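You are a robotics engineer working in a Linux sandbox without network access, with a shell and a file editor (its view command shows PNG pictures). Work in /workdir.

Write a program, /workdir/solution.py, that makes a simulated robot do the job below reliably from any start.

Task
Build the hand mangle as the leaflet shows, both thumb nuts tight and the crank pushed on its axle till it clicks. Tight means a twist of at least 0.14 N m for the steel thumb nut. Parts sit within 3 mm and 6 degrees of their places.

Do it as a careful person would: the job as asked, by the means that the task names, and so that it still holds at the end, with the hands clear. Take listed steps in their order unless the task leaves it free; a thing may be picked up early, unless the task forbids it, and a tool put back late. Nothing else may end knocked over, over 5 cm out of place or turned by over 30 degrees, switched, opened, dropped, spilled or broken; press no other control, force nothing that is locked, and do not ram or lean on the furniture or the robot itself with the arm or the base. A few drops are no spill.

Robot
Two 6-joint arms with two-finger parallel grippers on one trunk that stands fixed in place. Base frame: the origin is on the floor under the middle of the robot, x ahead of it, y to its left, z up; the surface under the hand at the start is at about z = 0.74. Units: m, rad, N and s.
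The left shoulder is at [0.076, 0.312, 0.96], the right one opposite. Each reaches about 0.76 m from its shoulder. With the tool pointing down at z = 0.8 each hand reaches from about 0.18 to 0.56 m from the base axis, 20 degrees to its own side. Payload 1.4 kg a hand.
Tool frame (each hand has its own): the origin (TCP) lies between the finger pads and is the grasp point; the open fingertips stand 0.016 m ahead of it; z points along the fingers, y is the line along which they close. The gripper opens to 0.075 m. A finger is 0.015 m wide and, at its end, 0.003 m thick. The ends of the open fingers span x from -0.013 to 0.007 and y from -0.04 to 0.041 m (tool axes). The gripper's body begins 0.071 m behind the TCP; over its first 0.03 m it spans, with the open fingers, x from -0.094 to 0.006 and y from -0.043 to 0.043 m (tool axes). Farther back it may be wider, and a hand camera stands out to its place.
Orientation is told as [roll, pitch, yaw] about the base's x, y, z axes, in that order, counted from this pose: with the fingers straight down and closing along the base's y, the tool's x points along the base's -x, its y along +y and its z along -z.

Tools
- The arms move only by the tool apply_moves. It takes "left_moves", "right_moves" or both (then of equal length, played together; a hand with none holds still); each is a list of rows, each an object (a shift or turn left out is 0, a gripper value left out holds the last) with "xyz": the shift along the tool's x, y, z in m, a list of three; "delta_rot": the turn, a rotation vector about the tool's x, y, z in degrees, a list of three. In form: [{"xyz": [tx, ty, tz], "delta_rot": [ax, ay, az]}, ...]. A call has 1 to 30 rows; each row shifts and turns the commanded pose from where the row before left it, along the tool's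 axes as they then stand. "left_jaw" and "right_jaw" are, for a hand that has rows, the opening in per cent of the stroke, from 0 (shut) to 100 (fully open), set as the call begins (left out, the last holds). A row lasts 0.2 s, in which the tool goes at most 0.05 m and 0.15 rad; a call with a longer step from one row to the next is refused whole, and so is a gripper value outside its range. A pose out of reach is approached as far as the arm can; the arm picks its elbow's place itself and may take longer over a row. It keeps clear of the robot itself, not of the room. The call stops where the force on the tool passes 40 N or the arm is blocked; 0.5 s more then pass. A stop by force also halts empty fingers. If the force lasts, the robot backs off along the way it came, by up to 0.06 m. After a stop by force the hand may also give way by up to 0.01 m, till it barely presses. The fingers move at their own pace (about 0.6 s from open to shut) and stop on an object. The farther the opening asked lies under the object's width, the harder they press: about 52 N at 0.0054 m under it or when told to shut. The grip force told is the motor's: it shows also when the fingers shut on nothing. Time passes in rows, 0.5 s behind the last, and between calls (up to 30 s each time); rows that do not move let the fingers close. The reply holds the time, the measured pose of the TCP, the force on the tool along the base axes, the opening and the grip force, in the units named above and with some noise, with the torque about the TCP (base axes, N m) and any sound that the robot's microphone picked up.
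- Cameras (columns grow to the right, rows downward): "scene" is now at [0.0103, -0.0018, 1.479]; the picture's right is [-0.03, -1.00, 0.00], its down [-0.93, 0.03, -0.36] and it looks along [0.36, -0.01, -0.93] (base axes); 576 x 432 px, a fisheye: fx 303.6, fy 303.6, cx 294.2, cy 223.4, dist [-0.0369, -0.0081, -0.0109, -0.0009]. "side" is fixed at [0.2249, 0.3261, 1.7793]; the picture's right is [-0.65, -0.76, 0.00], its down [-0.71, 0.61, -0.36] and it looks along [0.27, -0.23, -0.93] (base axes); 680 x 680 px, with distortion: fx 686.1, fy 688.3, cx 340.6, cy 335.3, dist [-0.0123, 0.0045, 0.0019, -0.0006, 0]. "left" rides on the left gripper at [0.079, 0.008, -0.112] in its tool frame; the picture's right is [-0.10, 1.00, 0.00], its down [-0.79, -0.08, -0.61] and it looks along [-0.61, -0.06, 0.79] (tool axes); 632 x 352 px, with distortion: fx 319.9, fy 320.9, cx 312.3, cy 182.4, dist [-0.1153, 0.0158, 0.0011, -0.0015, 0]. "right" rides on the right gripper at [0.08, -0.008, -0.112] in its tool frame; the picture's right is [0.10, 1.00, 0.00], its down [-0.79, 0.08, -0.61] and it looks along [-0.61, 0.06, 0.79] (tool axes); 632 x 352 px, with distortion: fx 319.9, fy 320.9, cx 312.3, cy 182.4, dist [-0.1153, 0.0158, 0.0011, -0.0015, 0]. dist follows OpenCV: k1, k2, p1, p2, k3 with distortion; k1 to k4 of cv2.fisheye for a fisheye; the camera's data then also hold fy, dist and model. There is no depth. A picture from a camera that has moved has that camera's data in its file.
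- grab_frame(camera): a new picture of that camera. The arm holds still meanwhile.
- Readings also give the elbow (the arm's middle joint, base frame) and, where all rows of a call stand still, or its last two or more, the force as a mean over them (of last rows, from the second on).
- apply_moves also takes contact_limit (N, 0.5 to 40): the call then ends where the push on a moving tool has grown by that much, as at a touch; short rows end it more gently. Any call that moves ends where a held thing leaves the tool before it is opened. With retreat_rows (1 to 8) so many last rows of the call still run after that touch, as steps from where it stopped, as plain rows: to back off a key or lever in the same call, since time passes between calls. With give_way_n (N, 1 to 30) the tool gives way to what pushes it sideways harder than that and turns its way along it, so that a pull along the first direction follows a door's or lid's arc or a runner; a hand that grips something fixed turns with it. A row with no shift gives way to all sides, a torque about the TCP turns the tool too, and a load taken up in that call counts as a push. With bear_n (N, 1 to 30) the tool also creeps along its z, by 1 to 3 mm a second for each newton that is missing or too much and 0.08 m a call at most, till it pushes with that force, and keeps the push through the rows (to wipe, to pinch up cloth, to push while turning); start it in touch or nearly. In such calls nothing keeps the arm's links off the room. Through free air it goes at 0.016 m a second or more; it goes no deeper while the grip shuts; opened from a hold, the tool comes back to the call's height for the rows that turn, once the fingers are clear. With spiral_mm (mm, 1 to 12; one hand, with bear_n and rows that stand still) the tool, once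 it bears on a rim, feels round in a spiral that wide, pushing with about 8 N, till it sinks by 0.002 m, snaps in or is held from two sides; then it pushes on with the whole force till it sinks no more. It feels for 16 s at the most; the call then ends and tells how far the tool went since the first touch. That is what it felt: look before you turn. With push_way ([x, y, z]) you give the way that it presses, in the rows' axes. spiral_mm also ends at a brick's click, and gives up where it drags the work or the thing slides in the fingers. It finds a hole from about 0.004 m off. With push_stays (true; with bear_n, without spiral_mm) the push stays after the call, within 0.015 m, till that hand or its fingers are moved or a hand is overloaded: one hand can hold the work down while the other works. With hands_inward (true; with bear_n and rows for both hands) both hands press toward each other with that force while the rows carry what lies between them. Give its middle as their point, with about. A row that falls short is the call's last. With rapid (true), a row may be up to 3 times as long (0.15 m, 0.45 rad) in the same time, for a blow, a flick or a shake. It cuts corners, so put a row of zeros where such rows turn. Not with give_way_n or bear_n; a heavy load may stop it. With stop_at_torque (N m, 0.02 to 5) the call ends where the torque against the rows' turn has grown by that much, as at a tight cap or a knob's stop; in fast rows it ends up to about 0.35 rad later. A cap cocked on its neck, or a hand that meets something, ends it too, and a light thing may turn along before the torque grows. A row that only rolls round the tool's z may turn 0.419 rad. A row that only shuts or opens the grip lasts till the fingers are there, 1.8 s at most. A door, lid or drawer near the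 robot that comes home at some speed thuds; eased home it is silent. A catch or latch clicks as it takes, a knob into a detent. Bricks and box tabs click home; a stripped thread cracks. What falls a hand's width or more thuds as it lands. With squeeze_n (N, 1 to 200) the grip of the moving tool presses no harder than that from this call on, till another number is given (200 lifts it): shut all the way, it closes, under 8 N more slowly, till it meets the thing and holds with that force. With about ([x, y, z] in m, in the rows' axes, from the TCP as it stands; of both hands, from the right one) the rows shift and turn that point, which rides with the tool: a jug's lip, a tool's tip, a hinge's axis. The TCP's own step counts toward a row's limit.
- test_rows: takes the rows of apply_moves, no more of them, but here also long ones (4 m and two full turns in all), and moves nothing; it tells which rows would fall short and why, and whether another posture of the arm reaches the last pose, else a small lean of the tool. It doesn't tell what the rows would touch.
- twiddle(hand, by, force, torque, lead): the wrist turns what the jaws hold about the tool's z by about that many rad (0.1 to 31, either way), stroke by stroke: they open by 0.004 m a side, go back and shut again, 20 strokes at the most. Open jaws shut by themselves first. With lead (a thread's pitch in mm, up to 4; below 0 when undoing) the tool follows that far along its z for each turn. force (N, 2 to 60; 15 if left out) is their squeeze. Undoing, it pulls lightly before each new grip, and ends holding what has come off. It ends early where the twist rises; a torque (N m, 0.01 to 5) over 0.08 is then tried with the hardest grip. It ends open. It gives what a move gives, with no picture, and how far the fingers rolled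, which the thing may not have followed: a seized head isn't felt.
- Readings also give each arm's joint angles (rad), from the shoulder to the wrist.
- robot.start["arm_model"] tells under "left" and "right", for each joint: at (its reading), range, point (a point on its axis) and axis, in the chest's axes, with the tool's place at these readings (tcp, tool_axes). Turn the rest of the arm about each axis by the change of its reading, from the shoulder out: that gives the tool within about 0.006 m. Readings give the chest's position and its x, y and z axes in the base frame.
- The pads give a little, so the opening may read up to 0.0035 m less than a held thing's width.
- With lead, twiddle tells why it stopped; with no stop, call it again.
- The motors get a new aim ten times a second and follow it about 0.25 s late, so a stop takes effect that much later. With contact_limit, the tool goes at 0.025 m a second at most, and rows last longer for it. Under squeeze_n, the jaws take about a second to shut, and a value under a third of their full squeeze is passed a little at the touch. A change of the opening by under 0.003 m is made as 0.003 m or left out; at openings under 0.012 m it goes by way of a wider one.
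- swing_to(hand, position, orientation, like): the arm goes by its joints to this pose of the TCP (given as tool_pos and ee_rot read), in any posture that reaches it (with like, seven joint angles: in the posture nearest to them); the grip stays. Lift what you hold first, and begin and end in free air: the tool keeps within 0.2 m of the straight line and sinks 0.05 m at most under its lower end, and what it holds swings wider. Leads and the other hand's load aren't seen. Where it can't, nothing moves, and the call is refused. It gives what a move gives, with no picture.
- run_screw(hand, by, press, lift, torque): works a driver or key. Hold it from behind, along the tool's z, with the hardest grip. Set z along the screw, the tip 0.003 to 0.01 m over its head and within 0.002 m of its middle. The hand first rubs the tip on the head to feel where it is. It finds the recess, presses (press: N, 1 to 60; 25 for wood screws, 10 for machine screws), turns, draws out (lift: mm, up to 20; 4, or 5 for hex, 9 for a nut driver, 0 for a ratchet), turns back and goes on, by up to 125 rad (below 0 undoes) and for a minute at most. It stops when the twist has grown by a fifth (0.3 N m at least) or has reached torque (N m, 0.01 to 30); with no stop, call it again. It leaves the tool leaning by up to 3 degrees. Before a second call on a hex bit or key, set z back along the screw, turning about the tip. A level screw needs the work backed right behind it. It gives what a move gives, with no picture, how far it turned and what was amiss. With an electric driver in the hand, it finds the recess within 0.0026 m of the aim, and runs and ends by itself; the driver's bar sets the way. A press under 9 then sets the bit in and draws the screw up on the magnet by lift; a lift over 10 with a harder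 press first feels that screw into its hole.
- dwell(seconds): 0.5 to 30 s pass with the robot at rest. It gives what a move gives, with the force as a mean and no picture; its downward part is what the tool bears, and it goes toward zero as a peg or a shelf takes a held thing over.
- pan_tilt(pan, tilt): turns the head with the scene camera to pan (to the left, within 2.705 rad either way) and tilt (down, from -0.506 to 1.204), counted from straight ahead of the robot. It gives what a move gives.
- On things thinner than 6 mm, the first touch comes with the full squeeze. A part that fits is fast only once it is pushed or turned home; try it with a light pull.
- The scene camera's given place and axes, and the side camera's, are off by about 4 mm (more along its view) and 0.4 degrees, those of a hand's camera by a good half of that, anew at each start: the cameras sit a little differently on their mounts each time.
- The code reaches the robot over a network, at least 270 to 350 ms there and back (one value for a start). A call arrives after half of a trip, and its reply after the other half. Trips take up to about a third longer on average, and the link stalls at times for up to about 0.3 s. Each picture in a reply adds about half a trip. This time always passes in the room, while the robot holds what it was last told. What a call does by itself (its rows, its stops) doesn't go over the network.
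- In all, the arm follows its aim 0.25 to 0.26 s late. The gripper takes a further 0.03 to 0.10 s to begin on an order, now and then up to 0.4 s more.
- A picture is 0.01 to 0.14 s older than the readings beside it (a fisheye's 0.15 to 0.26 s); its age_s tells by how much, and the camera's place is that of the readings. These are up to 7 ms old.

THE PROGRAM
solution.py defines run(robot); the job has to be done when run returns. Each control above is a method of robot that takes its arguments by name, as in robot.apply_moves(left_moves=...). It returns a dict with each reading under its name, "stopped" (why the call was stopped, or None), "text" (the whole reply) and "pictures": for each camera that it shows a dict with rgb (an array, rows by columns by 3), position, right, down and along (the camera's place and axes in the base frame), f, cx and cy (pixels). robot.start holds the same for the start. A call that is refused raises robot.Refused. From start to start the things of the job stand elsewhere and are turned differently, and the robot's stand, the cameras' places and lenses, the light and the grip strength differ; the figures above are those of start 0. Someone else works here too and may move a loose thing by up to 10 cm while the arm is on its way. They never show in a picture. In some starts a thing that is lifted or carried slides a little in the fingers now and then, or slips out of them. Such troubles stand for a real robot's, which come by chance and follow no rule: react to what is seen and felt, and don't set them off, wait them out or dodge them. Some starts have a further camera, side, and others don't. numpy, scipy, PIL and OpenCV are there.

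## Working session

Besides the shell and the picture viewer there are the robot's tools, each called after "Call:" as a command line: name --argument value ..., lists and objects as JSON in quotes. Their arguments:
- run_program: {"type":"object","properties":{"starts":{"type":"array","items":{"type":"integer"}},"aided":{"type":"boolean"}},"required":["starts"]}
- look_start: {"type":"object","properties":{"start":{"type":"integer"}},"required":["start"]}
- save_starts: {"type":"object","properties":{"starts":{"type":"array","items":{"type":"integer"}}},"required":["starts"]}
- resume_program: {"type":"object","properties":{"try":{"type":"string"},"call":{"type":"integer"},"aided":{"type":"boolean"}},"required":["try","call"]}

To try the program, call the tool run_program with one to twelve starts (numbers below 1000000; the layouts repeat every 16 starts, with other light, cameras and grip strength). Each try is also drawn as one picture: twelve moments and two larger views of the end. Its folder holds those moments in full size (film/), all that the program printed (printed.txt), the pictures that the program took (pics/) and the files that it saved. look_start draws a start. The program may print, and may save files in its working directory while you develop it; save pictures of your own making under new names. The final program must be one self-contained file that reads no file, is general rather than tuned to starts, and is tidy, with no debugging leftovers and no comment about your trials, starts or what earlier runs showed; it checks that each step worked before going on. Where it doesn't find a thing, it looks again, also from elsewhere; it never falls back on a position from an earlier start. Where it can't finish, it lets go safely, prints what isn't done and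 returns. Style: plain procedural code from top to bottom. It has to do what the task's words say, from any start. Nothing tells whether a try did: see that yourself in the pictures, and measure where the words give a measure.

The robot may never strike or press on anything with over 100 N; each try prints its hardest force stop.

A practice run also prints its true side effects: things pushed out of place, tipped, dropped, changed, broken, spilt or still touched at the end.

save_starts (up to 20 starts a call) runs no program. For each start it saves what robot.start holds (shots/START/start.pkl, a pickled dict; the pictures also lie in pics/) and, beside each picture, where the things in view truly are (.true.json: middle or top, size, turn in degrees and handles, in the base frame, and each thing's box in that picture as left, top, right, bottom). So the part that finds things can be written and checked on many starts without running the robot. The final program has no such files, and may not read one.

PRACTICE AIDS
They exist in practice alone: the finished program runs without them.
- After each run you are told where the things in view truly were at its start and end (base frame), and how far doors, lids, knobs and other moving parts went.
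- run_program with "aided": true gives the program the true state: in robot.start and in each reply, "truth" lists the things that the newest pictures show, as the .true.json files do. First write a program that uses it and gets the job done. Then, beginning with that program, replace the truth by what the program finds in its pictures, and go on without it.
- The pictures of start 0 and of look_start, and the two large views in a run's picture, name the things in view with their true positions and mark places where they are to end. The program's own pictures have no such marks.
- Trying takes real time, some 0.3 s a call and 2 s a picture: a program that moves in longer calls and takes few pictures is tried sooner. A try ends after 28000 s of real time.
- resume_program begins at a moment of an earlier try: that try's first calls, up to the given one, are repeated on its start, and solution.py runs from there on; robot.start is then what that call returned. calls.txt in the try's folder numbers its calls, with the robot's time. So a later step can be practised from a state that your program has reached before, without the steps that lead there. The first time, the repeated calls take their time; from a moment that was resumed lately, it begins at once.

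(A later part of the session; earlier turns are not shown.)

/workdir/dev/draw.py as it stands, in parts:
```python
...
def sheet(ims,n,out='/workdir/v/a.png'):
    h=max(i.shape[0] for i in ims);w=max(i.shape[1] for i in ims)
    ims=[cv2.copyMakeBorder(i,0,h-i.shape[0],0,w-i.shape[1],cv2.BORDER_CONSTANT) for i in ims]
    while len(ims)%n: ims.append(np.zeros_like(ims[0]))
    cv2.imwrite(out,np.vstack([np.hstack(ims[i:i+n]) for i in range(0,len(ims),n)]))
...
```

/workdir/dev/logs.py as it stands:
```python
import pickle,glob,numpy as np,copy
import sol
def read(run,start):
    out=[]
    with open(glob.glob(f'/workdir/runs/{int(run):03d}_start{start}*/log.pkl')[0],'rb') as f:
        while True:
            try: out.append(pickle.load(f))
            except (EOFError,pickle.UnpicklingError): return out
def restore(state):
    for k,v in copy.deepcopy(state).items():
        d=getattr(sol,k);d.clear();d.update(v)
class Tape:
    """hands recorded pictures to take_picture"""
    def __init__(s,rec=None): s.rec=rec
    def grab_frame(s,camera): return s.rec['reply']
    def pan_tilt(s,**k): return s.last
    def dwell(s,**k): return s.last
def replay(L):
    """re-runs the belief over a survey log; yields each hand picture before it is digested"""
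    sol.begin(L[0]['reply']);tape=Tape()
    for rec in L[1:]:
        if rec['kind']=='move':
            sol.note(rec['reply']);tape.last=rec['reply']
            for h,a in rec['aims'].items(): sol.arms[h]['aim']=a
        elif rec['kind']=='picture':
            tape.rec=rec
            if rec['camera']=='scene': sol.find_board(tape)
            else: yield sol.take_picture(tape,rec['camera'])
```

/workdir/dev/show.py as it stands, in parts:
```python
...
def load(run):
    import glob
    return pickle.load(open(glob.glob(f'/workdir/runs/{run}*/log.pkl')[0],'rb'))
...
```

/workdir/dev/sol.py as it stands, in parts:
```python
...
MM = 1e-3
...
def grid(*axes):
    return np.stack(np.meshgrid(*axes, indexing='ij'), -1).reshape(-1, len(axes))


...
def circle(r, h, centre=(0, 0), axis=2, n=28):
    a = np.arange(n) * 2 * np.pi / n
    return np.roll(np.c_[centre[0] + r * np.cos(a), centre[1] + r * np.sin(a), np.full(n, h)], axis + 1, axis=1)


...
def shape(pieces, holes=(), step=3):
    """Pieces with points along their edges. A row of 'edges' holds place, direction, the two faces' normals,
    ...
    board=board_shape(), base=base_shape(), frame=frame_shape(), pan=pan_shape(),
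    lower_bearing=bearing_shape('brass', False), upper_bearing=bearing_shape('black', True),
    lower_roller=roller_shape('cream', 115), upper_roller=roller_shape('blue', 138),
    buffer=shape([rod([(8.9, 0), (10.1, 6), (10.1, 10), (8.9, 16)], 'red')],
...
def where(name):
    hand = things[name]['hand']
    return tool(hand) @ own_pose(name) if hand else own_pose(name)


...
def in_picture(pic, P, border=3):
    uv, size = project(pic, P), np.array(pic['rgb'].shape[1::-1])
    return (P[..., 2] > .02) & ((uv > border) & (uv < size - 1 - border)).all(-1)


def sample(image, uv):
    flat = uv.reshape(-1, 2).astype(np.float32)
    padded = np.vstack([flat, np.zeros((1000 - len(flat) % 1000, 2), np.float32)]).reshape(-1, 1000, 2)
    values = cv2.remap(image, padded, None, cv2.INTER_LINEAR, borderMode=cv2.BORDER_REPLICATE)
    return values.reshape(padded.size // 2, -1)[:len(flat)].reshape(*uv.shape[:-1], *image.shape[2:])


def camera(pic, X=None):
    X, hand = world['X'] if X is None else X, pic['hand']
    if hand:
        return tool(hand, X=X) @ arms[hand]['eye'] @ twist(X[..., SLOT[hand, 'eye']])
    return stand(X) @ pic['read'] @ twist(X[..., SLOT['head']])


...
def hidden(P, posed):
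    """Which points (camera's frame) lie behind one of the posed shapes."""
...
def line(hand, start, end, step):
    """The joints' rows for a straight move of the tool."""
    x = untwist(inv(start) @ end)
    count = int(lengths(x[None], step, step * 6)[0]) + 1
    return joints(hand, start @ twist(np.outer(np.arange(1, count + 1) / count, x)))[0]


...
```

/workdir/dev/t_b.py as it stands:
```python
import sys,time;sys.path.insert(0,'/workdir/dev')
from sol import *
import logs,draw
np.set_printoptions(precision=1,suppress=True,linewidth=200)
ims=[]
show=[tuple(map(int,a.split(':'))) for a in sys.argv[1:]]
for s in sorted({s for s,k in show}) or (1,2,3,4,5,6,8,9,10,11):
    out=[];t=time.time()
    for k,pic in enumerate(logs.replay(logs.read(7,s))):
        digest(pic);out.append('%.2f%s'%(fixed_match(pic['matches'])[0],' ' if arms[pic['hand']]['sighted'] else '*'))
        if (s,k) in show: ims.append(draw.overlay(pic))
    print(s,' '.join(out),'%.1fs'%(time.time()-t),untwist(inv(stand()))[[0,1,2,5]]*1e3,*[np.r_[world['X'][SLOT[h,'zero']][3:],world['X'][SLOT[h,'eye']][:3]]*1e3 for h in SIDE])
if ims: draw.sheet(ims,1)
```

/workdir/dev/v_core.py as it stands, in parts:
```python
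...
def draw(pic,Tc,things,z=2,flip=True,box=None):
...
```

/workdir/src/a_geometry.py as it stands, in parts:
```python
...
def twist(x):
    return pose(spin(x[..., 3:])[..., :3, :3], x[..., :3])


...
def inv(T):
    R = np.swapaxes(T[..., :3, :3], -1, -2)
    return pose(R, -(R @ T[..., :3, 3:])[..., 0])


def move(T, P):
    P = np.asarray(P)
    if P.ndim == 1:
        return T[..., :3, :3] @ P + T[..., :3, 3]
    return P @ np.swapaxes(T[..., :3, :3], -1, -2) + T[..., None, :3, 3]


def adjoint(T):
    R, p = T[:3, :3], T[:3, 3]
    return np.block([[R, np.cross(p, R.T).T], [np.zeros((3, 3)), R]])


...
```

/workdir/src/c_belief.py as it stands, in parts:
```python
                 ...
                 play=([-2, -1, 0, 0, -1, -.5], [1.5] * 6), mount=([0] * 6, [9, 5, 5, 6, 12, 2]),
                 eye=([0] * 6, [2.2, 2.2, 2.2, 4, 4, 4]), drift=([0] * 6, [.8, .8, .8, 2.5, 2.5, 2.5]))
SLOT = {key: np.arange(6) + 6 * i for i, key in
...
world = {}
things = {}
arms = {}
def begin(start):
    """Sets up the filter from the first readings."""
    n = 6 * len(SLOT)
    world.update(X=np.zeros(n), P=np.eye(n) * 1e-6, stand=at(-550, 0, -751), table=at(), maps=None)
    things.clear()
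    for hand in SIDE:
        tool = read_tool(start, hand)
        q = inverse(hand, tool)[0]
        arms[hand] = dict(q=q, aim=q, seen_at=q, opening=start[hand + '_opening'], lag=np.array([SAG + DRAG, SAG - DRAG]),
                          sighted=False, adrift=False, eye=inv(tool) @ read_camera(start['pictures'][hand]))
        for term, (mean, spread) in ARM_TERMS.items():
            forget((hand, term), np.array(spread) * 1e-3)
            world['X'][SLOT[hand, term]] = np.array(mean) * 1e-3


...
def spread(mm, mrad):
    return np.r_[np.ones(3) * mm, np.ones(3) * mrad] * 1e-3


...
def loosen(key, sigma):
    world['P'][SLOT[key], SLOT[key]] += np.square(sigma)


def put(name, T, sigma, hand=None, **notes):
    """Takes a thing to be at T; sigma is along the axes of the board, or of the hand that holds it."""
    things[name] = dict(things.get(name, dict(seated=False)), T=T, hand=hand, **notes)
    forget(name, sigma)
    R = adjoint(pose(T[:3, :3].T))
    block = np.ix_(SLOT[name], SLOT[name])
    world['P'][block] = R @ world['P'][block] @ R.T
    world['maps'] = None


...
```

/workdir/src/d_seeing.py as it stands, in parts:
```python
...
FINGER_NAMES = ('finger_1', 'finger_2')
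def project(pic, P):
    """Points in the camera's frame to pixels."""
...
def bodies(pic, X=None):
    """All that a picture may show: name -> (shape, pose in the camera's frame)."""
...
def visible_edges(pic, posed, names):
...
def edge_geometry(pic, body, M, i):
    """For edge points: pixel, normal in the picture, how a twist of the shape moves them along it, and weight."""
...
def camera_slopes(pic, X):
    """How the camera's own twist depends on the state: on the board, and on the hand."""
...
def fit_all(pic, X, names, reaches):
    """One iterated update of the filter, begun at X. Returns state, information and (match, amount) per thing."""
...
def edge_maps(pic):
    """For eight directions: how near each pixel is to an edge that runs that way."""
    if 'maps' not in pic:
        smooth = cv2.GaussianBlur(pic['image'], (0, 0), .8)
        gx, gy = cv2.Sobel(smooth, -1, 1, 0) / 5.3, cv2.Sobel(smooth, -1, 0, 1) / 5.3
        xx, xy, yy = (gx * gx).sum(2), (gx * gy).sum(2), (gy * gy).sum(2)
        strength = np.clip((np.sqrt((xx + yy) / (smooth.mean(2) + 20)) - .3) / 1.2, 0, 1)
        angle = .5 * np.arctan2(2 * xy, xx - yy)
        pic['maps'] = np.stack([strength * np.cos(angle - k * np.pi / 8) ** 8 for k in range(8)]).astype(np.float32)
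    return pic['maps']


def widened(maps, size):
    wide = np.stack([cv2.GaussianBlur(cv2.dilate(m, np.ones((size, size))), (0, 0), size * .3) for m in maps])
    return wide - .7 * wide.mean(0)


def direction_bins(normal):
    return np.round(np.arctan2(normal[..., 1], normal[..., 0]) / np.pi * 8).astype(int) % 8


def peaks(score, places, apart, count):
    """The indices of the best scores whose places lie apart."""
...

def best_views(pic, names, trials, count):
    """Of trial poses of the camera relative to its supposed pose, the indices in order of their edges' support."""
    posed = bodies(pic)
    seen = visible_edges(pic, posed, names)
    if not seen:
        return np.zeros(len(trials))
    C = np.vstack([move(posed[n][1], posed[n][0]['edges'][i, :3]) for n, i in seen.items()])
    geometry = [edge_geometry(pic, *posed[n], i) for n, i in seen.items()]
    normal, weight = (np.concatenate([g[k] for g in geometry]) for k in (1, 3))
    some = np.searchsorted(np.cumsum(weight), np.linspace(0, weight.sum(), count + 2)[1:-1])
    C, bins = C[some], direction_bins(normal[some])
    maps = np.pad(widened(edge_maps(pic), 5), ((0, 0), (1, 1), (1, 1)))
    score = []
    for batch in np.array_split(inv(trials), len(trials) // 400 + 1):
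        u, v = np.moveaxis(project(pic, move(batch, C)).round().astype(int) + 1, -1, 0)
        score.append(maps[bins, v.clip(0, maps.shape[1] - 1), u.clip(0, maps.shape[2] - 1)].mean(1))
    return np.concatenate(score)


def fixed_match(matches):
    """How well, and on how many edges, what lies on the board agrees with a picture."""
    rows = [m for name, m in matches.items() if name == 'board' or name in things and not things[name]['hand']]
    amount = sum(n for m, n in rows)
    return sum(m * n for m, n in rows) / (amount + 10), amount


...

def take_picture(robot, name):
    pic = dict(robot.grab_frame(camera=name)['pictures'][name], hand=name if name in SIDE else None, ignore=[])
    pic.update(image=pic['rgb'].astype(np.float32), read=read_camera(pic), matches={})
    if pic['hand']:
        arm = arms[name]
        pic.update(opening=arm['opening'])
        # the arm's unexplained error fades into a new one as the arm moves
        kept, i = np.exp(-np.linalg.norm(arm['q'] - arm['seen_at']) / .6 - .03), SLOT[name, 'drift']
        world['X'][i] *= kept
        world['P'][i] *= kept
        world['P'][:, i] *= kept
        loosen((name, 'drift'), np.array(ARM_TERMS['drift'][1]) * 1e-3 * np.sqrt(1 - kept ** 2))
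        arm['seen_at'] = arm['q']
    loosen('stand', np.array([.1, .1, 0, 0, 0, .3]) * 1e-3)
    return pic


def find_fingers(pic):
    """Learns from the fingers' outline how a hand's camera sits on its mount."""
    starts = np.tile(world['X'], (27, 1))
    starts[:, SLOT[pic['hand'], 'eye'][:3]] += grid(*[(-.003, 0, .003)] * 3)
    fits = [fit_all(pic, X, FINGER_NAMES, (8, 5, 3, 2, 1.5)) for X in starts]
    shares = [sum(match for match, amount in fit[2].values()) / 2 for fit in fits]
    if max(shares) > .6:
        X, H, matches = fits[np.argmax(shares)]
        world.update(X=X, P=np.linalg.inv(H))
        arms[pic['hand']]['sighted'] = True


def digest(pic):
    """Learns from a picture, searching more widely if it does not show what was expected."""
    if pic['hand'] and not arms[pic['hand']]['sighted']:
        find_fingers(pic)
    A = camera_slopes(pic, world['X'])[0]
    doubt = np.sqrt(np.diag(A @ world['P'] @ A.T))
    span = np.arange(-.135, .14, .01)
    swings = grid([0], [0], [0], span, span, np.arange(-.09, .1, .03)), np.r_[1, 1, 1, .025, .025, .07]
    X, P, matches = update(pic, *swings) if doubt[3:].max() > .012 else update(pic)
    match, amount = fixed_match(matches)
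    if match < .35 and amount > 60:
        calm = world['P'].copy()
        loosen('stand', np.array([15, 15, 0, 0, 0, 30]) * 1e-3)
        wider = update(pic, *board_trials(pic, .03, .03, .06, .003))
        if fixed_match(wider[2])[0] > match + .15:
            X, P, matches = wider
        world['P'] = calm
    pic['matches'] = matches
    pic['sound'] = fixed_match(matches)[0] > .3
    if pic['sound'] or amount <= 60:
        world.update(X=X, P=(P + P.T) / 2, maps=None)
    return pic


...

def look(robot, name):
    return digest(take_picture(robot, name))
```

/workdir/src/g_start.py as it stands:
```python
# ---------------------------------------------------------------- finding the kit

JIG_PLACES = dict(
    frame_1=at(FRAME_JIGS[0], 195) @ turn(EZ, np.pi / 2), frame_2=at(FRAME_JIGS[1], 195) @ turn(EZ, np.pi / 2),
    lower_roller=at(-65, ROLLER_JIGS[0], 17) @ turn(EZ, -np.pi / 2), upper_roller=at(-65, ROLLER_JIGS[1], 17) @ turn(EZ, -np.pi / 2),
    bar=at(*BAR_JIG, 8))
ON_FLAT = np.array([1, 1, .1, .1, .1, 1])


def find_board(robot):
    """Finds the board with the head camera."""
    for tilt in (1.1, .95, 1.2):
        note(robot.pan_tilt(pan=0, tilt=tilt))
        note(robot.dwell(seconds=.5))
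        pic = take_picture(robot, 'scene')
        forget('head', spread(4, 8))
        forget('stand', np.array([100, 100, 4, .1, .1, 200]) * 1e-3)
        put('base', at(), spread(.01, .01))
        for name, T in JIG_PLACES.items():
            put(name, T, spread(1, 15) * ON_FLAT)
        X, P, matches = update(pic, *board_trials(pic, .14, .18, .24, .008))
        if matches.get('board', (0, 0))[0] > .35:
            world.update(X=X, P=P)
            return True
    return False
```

View /workdir/v/a.png

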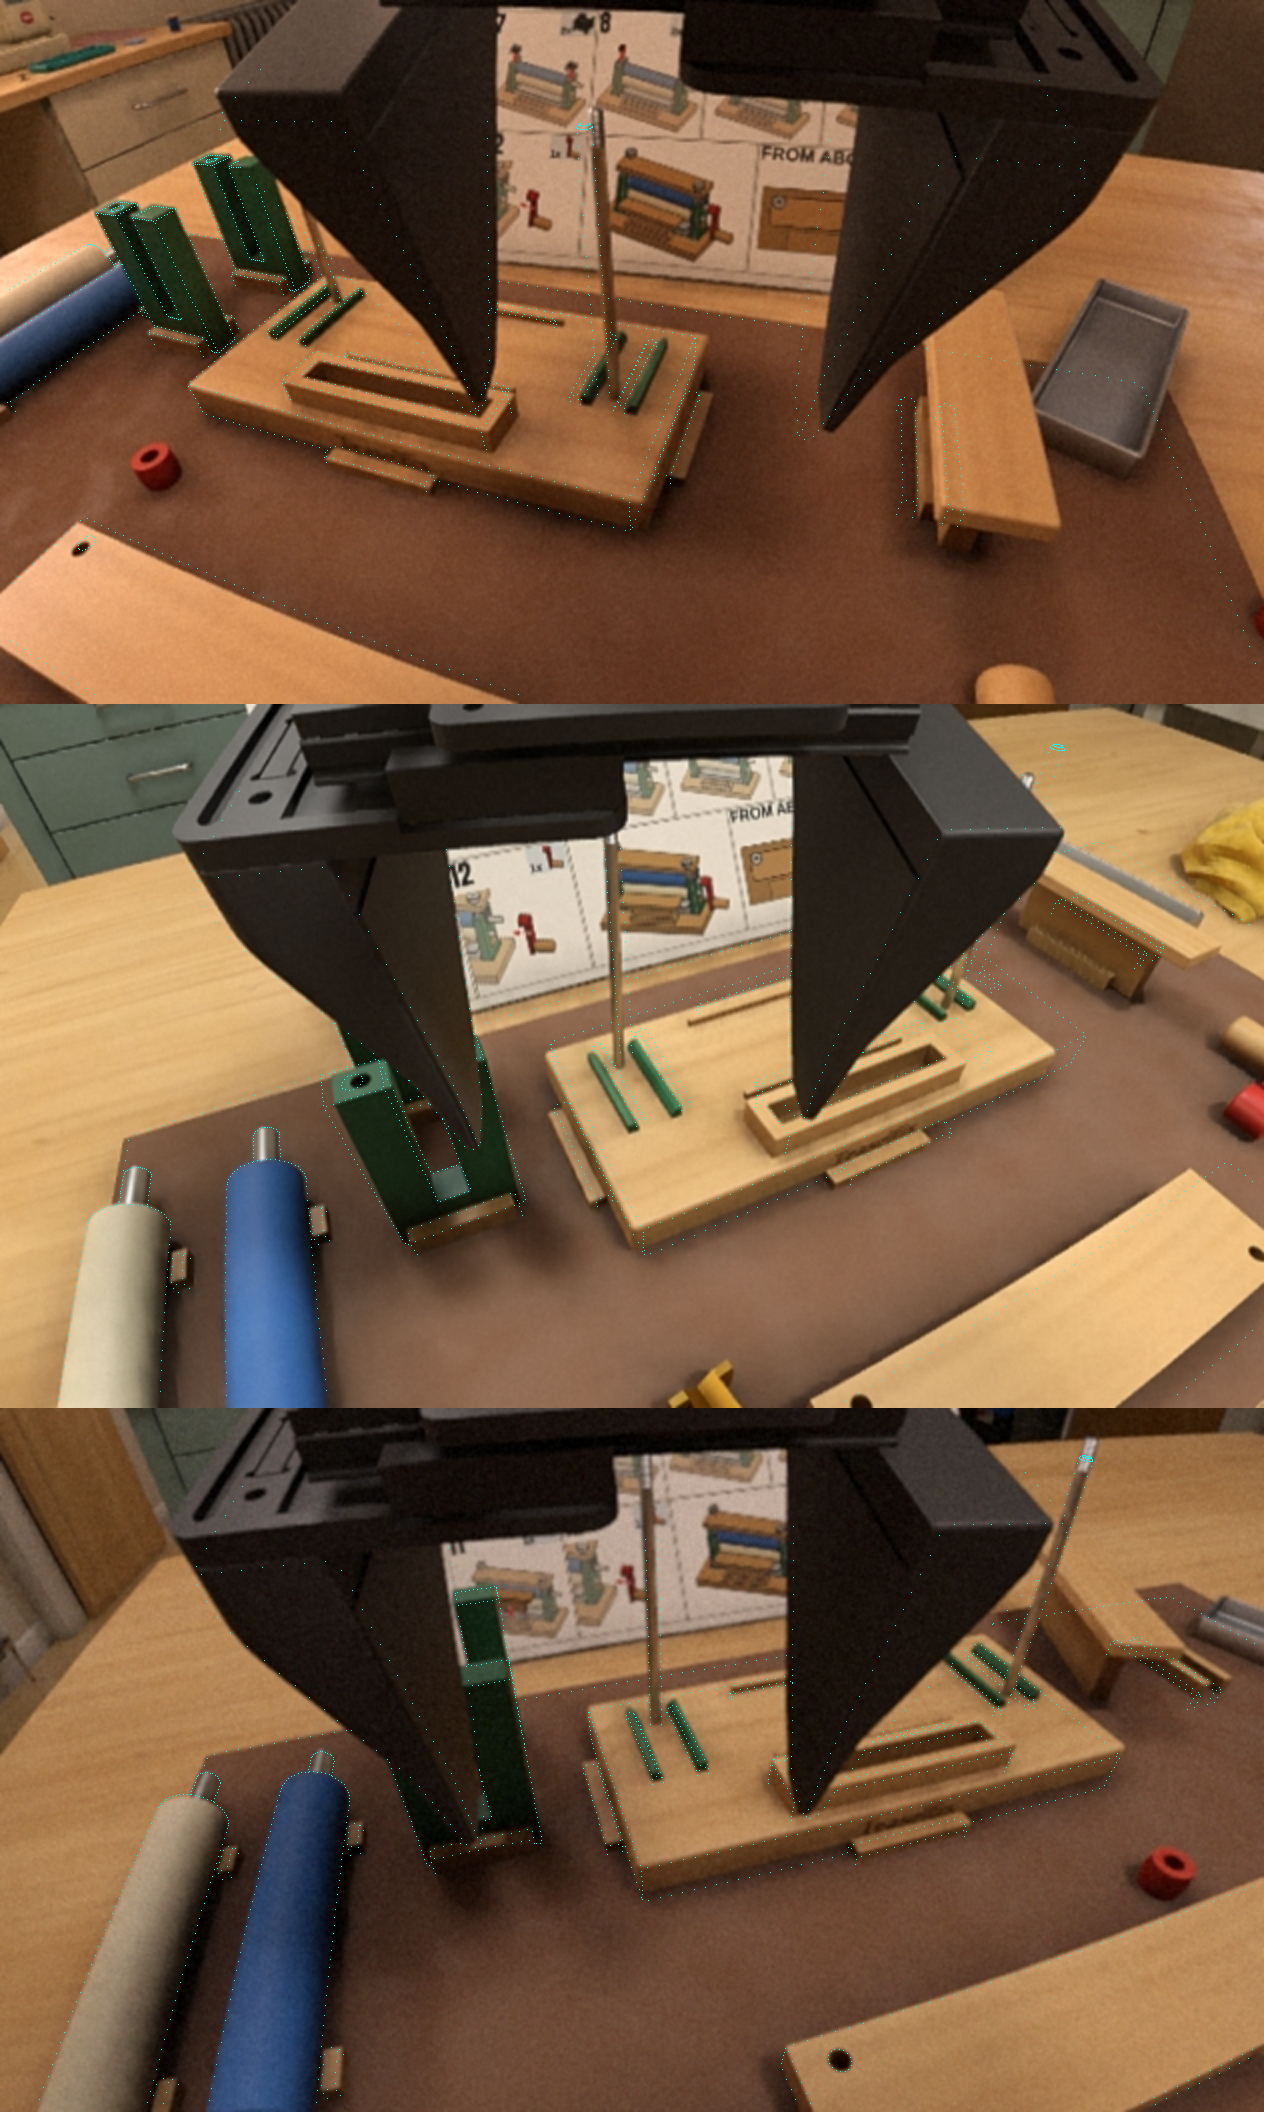

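```bash
cd /workdir; python3 - <<'EOF'
s=open('src/d_seeing.py').read()
a=s.index("def best_views(");b=s.index("def fixed_match(")
s=s[:a]+'''def likely_views(pic, names, doubt, count):
    """Twists of the camera, drawn from its doubt and bred toward those under which the shapes' edges are found."""
    posed = bodies(pic)
    seen = visible_edges(pic, posed, names)
    if not seen:
        return np.zeros((1, 6))
    rows = []
    for name, i in seen.items():
        body, M = posed[name]
        uv, normal, J, weight = edge_geometry(pic, body, M, i)
        rows.append(np.c_[move(M, body['edges'][i, :3]), J @ adjoint(inv(M)), direction_bins(normal), weight])
    rows = np.vstack(rows)
    rows = rows[np.searchsorted(np.cumsum(rows[:, 10]), np.linspace(0, rows[:, 10].sum(), 252)[1:-1])]
    C, J, bins = rows[:, :3], rows[:, 3:9], rows[:, 9].astype(int)
    rng, firmness = np.random.default_rng(0), np.linalg.inv(doubt)
    trials = rng.normal(size=(count, 6)) @ np.linalg.cholesky(doubt).T * 1.2
    for width in (11, 9, 7, 5, 5, 3):
        maps = widened(pic, width)
        score = np.concatenate([support(maps, bins, project(pic, move(batch, C)))
                                for batch in np.array_split(inv(twist(trials)), len(trials) // 300 + 1)])
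        score -= .002 * (trials @ firmness * trials).sum(1)
        best = trials[peaks(score, trials @ np.linalg.cholesky(J.T @ J / len(J) + 1e-3 * firmness), width / 5, 25)]
        step = np.linalg.cholesky(np.linalg.inv(J.T @ J / len(J) / (width / 4) ** 2 + 2 * firmness))
        trials = np.vstack([best, np.repeat(best, 40, 0) + rng.normal(size=(40 * len(best), 6)) @ step.T])
    return best[:4]


'''+s[b:]
a=s.index("def widened(");b=s.index("def direction_bins(")
s=s[:a]+'''def widened(pic, size):
    """The edge maps made size pixels lenient, with clutter counting against them and an empty border."""
    if ('wide', size) not in pic:
        wide = np.stack([cv2.GaussianBlur(cv2.dilate(m, np.ones((size, size))), (0, 0), size * .3) for m in edge_maps(pic)])
        pic['wide', size] = np.pad(wide - .7 * wide.mean(0), ((0, 0), (1, 1), (1, 1)))
    return pic['wide', size]


def support(maps, bins, uv):
    u, v = np.moveaxis((uv + 1.5).astype(np.int32), -1, 0)
    return maps[bins, v.clip(0, maps.shape[1] - 1), u.clip(0, maps.shape[2] - 1)].mean(-1)


'''+s[b:]
a=s.index("def fixed_match(");b=s.index("def take_picture(")
s=s[:a]+'''def agreement(matches, names):
    """How well, and on how many edges, the named shapes agree with a picture."""
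    rows = [matches[name] for name in names if name in matches]
    amount = sum(n for m, n in rows)
    return sum(m * n for m, n in rows) / (amount + 10), amount


def update(pic, names, guides, search=0):
    """Fits the filter to a picture. With search, it first tries so many views for the shapes named as guides.
    Returns the state, its covariance, the matches and the guides' agreement."""
    starts, reaches, P = [world['X']], (5, 4, 3, 2, 1.5, 1.5), world['P']
    if search:
        A = camera_slopes(pic, world['X'])[guides == FINGER_NAMES]
        doubt = A @ P @ A.T + np.diag(spread(.1, .1) ** 2)
        starts = world['X'] + likely_views(pic, guides, doubt, search) @ np.linalg.solve(doubt, A @ P)
    X, H, matches = max((fit_all(pic, X, names, reaches) for X in starts), key=lambda fit: agreement(fit[2], guides))
    wrong = [name for name, (match, amount) in matches.items() if match < .25 and name in things and name != 'base']
    if wrong:
        X, H, rest = fit_all(pic, X, [name for name in names if name not in wrong], (2, 1.5))
        matches.update(rest)
    P = np.linalg.inv(H)
    return X, (P + P.T) / 2, matches, agreement(matches, [name for name in guides if name not in wrong])


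'''+s[b:]
a=s.index("def find_fingers(");b=s.index("def look(")
s=s[:a]+'''def digest(pic, search=0):
    """Learns from a picture, searching more widely if it does not show what was expected."""
    hand = pic['hand']
    if hand and not arms[hand]['sighted']:
        X, P, matches, (match, amount) = update(pic, FINGER_NAMES, FINGER_NAMES, 1500)
        if match > .5:
            world.update(X=X, P=P)
            arms[hand]['sighted'] = True
    names = ['board'] + [name for name in bodies(pic) if name in things and name not in pic['ignore']]
    guides = ['board'] + [name for name in names[1:] if not things[name]['hand']]
    A = camera_slopes(pic, world['X'])[0]
    unsure = np.diag(A @ world['P'] @ A.T)[3:].max() > .008 ** 2
    X, P, matches, (match, amount) = update(pic, names, guides, search or 4000 * unsure)
    if match < .5 and amount > 80 and hand:
        calm = world['P'].copy()
        loosen('stand', np.array([12, 12, 0, 0, 0, 25]) * 1e-3)
        loosen((hand, 'zero'), spread(8, 15))
        wider = update(pic, names, guides, 4000)
        if wider[3][0] > match + .1:
            X, P, matches, (match, amount) = wider
        world['P'] = calm
    pic.update(matches=matches, match=match, sound=match > .35)
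    if pic['sound'] or amount <= 80:
        world.update(X=X, P=P)
    return pic


'''+s[b:]
s=s.replace("    if 'maps' not in pic:","    if 'maps' not in pic:")
open('src/d_seeing.py','w').write(s)
s=open('src/g_start.py').read()
a=s.index("        X, P, matches = update(");b=s.index("    return False")
s=s[:a]+'''        if digest(pic, 20000)['sound']:
            return True
'''+s[b:]
s=s.replace("np.array([100, 100, 4, .1, .1, 200])","np.array([60, 80, 4, .1, .1, 100])")
open('src/g_start.py','w').write(s)
s=open('src/c_belief.py').read()
s=s.replace("[2.2, 2.2, 2.2, 4, 4, 4]","[2.5, 2.5, 2.5, 4, 4, 4]").replace("    world['maps'] = None\n","").replace(", maps=None","")
open('src/c_belief.py','w').write(s)
EOF
./mk; sed -i "s/fixed_match(pic\['matches'\])\[0\]/pic['match']/" dev/t_b.py; python3 dev/t_b.py
```

```text
1048 solution.py
1 0.74  0.76  0.67  0.77  0.80  0.80  0.76  0.68  0.74  0.76  3.1s [591.9 -27.9 752.    4.4] [22.2  7.6 38.5 -1.3 -1.   0.8] [ 23.3   8.3 -42.3  -1.6   0.3  -1. ]
2 0.71  0.80  0.70  0.76  0.73* 0.70* 0.71* 0.59* 0.64* 0.72  5.3s [598.8 -26.1 751.6   0.8] [  3.1  50.6 -14.5   1.2   3.1   0.2] [ 15.3 -29.4   4.7   0.7   0.6   1.6]
3 0.80  0.79  0.70  0.77  0.78  0.76  0.78  0.73  0.76  0.73  4.9s [549.8  25.2 749.4   7.7] [38.5 -9.6  1.6  3.2 -0.5 -1.3] [-58.2  -0.3  70.1   4.3  -1.3   0.2]
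4 0.80  0.82  0.71  0.79  0.74* 0.74  0.72  0.70  0.74  0.78  3.6s [544.8 -31.8 749.8  -2.5] [ -9.  -24.8  41.3   1.8   0.1   3.7] [ 1.2 -1.3 18.4 -3.1  1.2  2.1]
5 0.75  0.73  0.68  0.78  0.76  0.77  0.67  0.55  0.74  0.74  3.2s [541.1  22.9 750.9   2.2] [-26.5   0.5 -61.1   1.3   1.8   0.5] [10.7 50.3 31.6  1.   0.6  1.2]
6 0.76  0.80  0.67  0.77  0.78  0.75  0.67  0.72  0.75  0.75  3.1s [603.5 -78.8 750.7  -0.5] [-29.4  28.  -27.1  -0.3   0.6   0.8] [-16.7   0.4  16.2   0.7  -1.2   2.1]
8 0.71  0.68  0.62  0.72  0.83  0.80  0.78  0.73  0.74  0.72  3.6s [592.6  72.8 750.1   1.1] [ 56.5  41.2 -11.2  -1.4  -0.1  -0.4] [ 48.1 -30.1 -43.   -1.1  -1.2   0.6]
9 0.68  0.61  0.56  0.68  0.76  0.58  0.69  0.56  0.68  0.67  3.8s [541.4  15.6 751.9  -7.9] [ 22.7 -21.  -17.7   2.4   0.7   0.2] [62.  42.4 62.7  1.  -2.8 -2.7]
10 0.72  0.76  0.67  0.75  0.68  0.68  0.67  0.46  0.54  0.75  4.4s [544.3  22.5 750.3  -0.7] [ 53.5 -45.5  15.4   0.3  -2.2   0.9] [-1.5 16.6  1.5 -0.6 -3.1 -2. ]
11 0.69  0.72  0.63  0.70  0.78  0.75  0.76  0.60  0.60  0.65  4.6s [545.3 -25.  751.7   0.6] [ 22.8   5.9 -34.5   2.4  -1.   -0.8] [-49.   -7.4  57.8   0.1  -1.3  -0.1]
```

```bash
cd /workdir; python3 dev/t_b.py 2:6 9:5 10:7
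```

```text
2 0.71  0.80  0.70  0.76  0.73* 0.70* 0.71* 0.59* 0.64* 0.72  6.0s [598.8 -26.1 751.6   0.8] [  3.1  50.6 -14.5   1.2   3.1   0.2] [ 15.3 -29.4   4.7   0.7   0.6   1.6]
9 0.68  0.61  0.56  0.68  0.76  0.58  0.69  0.56  0.68  0.67  4.0s [541.4  15.6 751.9  -7.9] [ 22.7 -21.  -17.7   2.4   0.7   0.2] [62.  42.4 62.7  1.  -2.8 -2.7]
10 0.72  0.76  0.67  0.75  0.68  0.68  0.67  0.46  0.54  0.75  4.6s [544.3  22.5 750.3  -0.7] [ 53.5 -45.5  15.4   0.3  -2.2   0.9] [-1.5 16.6  1.5 -0.6 -3.1 -2. ]
```

View /workdir/v/a.png

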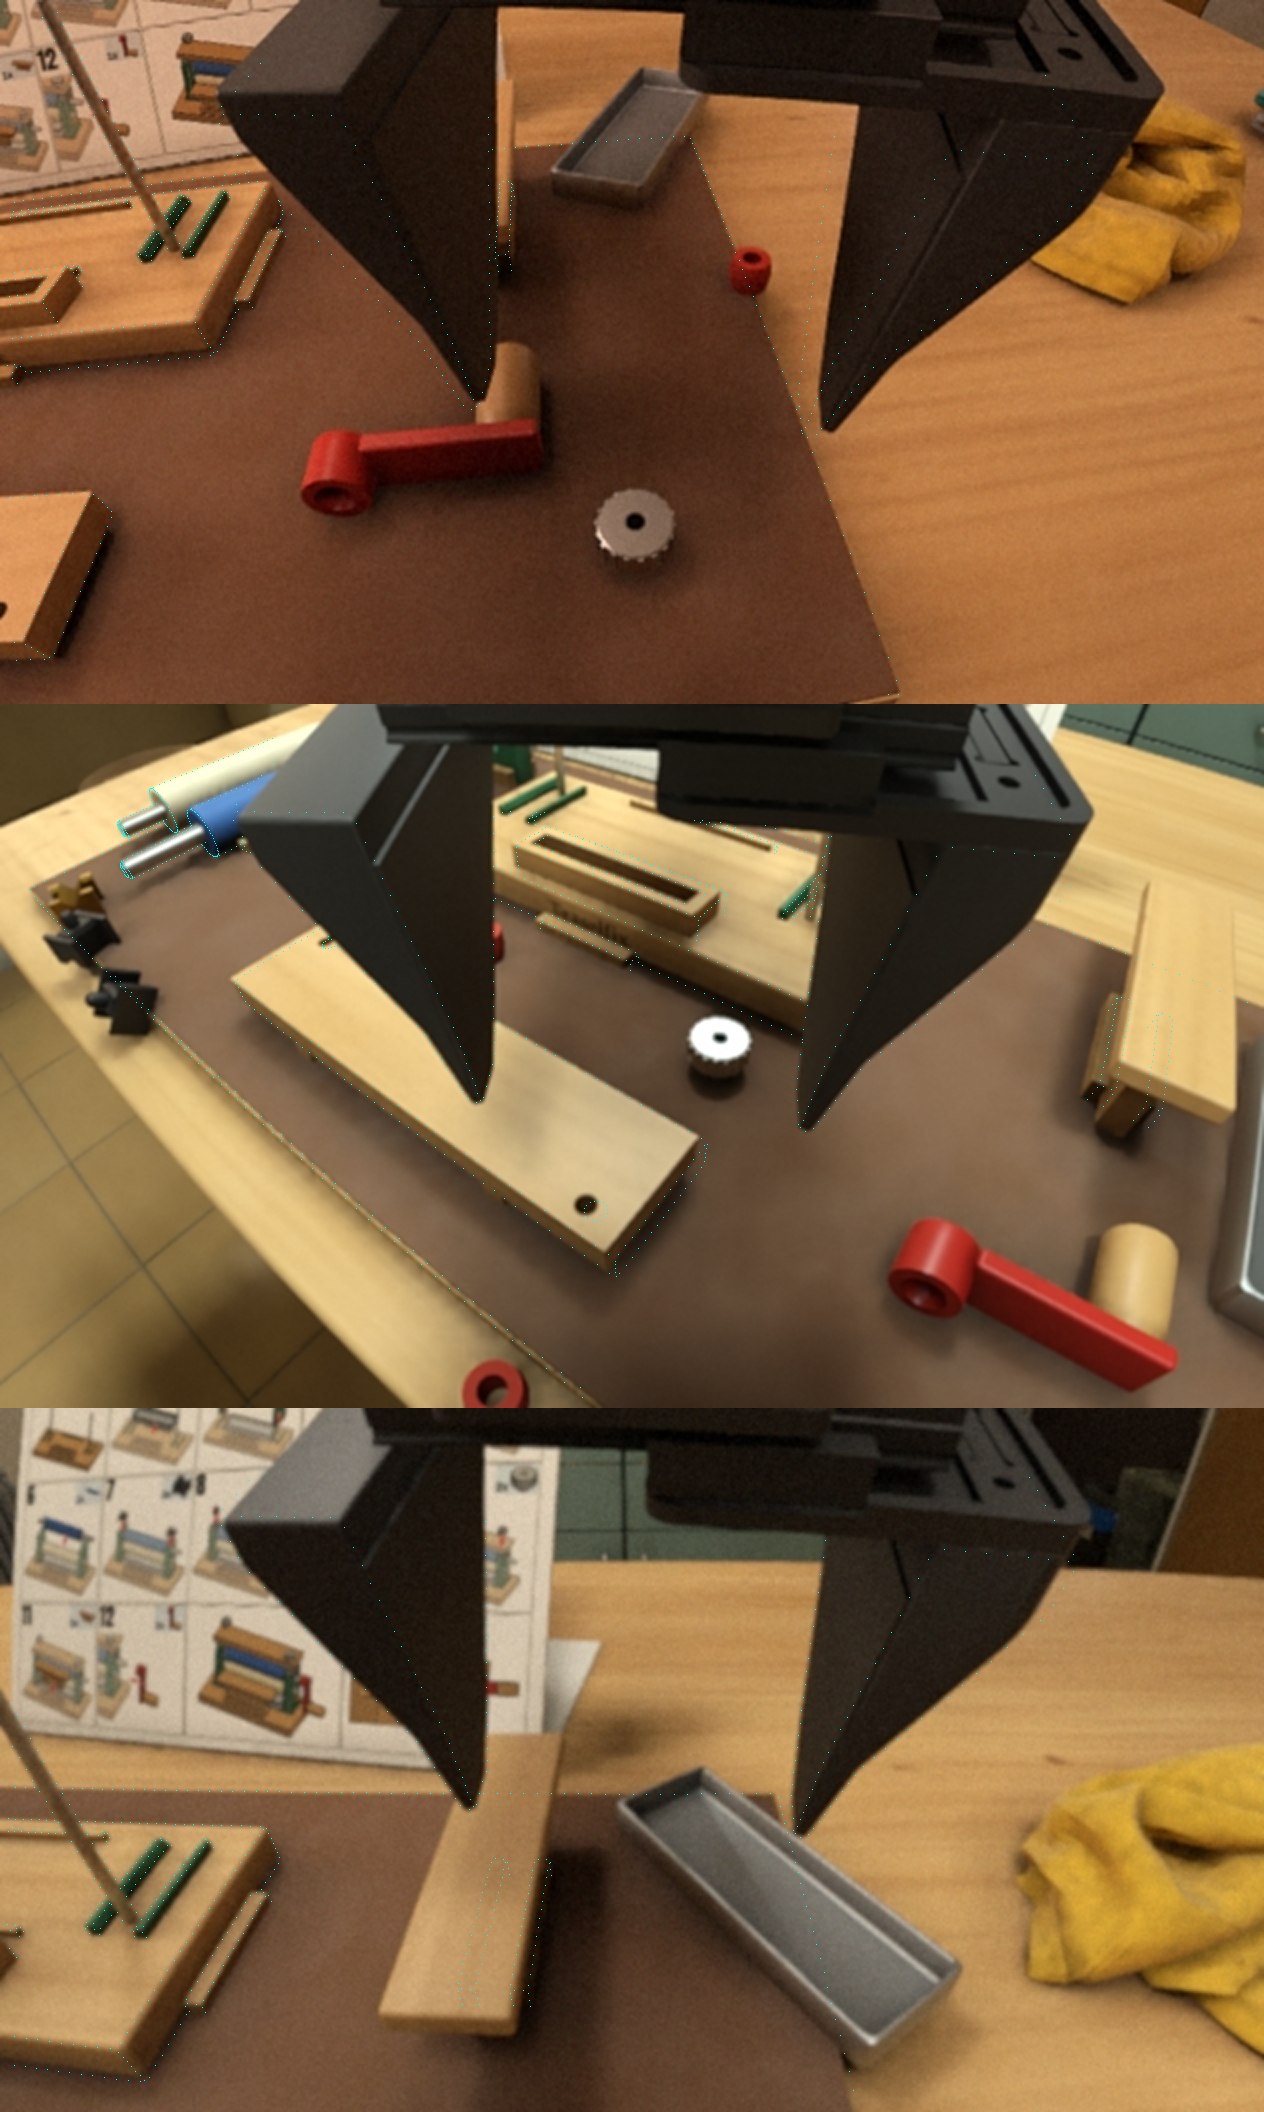

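```bash
cd /workdir; cat >> dev/logs.py <<'EOF'
NAMES={'drip pan':'pan','side frame':'frame','lower bearing':'lower_bearing','upper bearing':'upper_bearing','rubber buffer':'buffer','lower roller':'lower_roller','upper roller':'upper_roller','pressure bar':'bar','feed apron':'apron','steel thumb nut':'nut','mangle crank':'crank'}
def layout(s):
    """true middles on the board at the start: (kind, middle, yaw, tilt), and the board origin"""
    import json
    out=[]
    for f in glob.glob(f'/workdir/shots/{s%16}/pics/*.true.json'):
        for t in json.load(open(f))['things']:
            if t['name'] in NAMES and not any(o['centre']==t['centre'] for o in out): out.append(t)
    o=np.array([t['centre'] for t in out if t['name']=='pressure bar'][0])+[.19,.01,-.015]
    return [(NAMES[t['name']],np.array(t['centre'])-o,t['yaw'],t['tilt']) for t in out],o
EOF
cat > dev/t_c.py <<'EOF'
import sys,time;sys.path.insert(0,'/workdir/dev')
from sol import *
import logs,draw,pickle
D={};crops={}
for s in (1,2,3,4,5,6,8,9,10,11):
    lay,o=logs.layout(s)
    for k,pic in enumerate(logs.replay(logs.read(7,s))):
        digest(pic);V=inv(camera(pic));posed=bodies(pic)
        L=np.log(cv2.GaussianBlur(pic['image'],(0,0),.7)+10)
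        def take(P):
            C=move(V,P);C=C[in_picture(pic,C)];C=C[~hidden(C,posed.values())];return sample(L,project(pic,C))
        ref=np.median(take(grid(np.arange(-240,95,8),np.arange(-380,360,8),[.3])*MM),0)
        D.setdefault('ref',[]).append(ref[None])
        def add(n,v):
            if len(v): D.setdefault(n,[]).append(v-ref)
        add('board',take(grid(np.arange(-240,95,18),np.arange(-380,360,18),[.3])*MM))
        add('table',take(grid(np.arange(-270,95,8),[-420,-400,380,400],[-10.5])*MM))
        for kind,p,yaw,tilt in lay:
            C=move(V,p)[None]
            if kind in('nut','buffer','lower_bearing','upper_bearing','pan','apron') and in_picture(pic,C,15)[0] and C[0,2]<.42:
                if kind=='apron': C=move(V,p+[0,0,.028])[None]
                if hidden(C,[b for n,b in posed.items() if n!='board'])[0]: continue
                add(kind,sample(L,project(pic,C+np.c_[grid(*[np.linspace(-.005,.005,5)]*2),np.zeros(25)])))
                crops.setdefault(kind,[]).append(cv2.resize(cv2.getRectSubPix(pic['rgb'],(int(16/C[0,2]),)*2,tuple(project(pic,C)[0])),(64,64),interpolation=cv2.INTER_CUBIC)[::-1,::-1,::-1])
        for n,p in (('upper_roller',[0,0,.0171]),('lower_roller',[0,0,.0171]),('frame_1',[-.017,0,.0941]),('frame_1',[-.017,.0079,.06]),('bar',[0,0,.0141])):
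            add(n,take(move(where(n),np.array(p)+grid([-.003,0,.003],[0],[0]))))
D={k:np.vstack(v) for k,v in D.items()}
pickle.dump(D,open('/workdir/dev/col.pkl','wb'))
A=np.full((700,1400,3),255,np.uint8)
col=dict(board=(40,70,110),table=(120,200,230),nut=(255,0,255),buffer=(0,0,255),lower_bearing=(0,170,255),upper_bearing=(0,0,0),pan=(170,170,170),apron=(0,255,255),upper_roller=(255,0,0),lower_roller=(255,255,0),frame_1=(0,160,0),bar=(100,255,180))
for k,c in col.items():
    v=D[k];v=v[np.random.permutation(len(v))[:900]];a=v[:,0]-v[:,1];b=v[:,2]-v[:,1];l=v.mean(1)
    for x,y in zip(350+a*250,350-b*250): cv2.circle(A,(int(x),int(y)),1,c,-1)
    for x,y in zip(1050+(a-b)*200,350-l*200): cv2.circle(A,(int(x),int(y)),1,c,-1)
    print(k,len(D[k]),*[np.percentile(u,[5,50,95]).round(2) for u in (a,b,l)])
for x in np.arange(-1,1.1,.5): cv2.line(A,(int(350+x*250),0),(int(350+x*250),700),(200,200,200));cv2.line(A,(0,int(350+x*250)),(700,int(350+x*250)),(200,200,200));cv2.line(A,(int(1050+x*200),0),(int(1050+x*200),700),(200,200,200));cv2.line(A,(700,int(350+x*200)),(1400,int(350+x*200)),(200,200,200))
ims=[c for k in ('nut','lower_bearing','upper_bearing','buffer') for c in crops[k][::(1 if k=='nut' else 2)][:(63 if k=='nut' else 21)]]
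draw.sheet(ims,21,'/workdir/v/b.png');B=cv2.imread('/workdir/v/b.png');draw.sheet([A],1);cv2.imwrite('/workdir/v/a.png',np.vstack([A[:,:1344],B]))
EOF
python3 dev/t_c.py
```

```text
board 22166 [-0.11  0.    0.08] [-0.17  0.    0.12] [-0.63  0.    0.27]
table 2980 [-0.27 -0.07 -0.02] [-0.18 -0.12  0.22] [0.06 0.48 0.69]
nut 1050 [-0.29 -0.2   0.06] [-0.1   0.15  0.25] [-0.72  0.18  0.92]
buffer 1325 [0.57 0.82 1.02] [-0.15  0.01  0.15] [-1.44 -0.51  0.08]
lower_bearing 1850 [-0.05  0.18  0.36] [-1.16 -0.79 -0.36] [-1.14 -0.65  0.26]
upper_bearing 1575 [-0.28 -0.2  -0.07] [0.06 0.18 0.25] [-1.59 -0.87 -0.23]
pan 775 [-0.29 -0.26 -0.21] [0.18 0.21 0.26] [0.06 0.27 0.53]
apron 725 [-0.11 -0.07  0.02] [-0.18 -0.15 -0.04] [0.23 0.56 0.8 ]
upper_roller 132 [-0.73 -0.65 -0.38] [0.4  0.6  0.67] [0.19 0.33 0.58]
lower_roller 111 [-0.36 -0.25 -0.18] [0.06 0.11 0.21] [0.7  0.85 1.02]
frame_1 209 [-0.87 -0.75 -0.47] [-0.27 -0.1   0.03] [-1.07 -0.57  0.42]
bar 141 [-0.14 -0.1  -0.06] [-0.16 -0.11 -0.03] [0.54 0.62 0.81]
```

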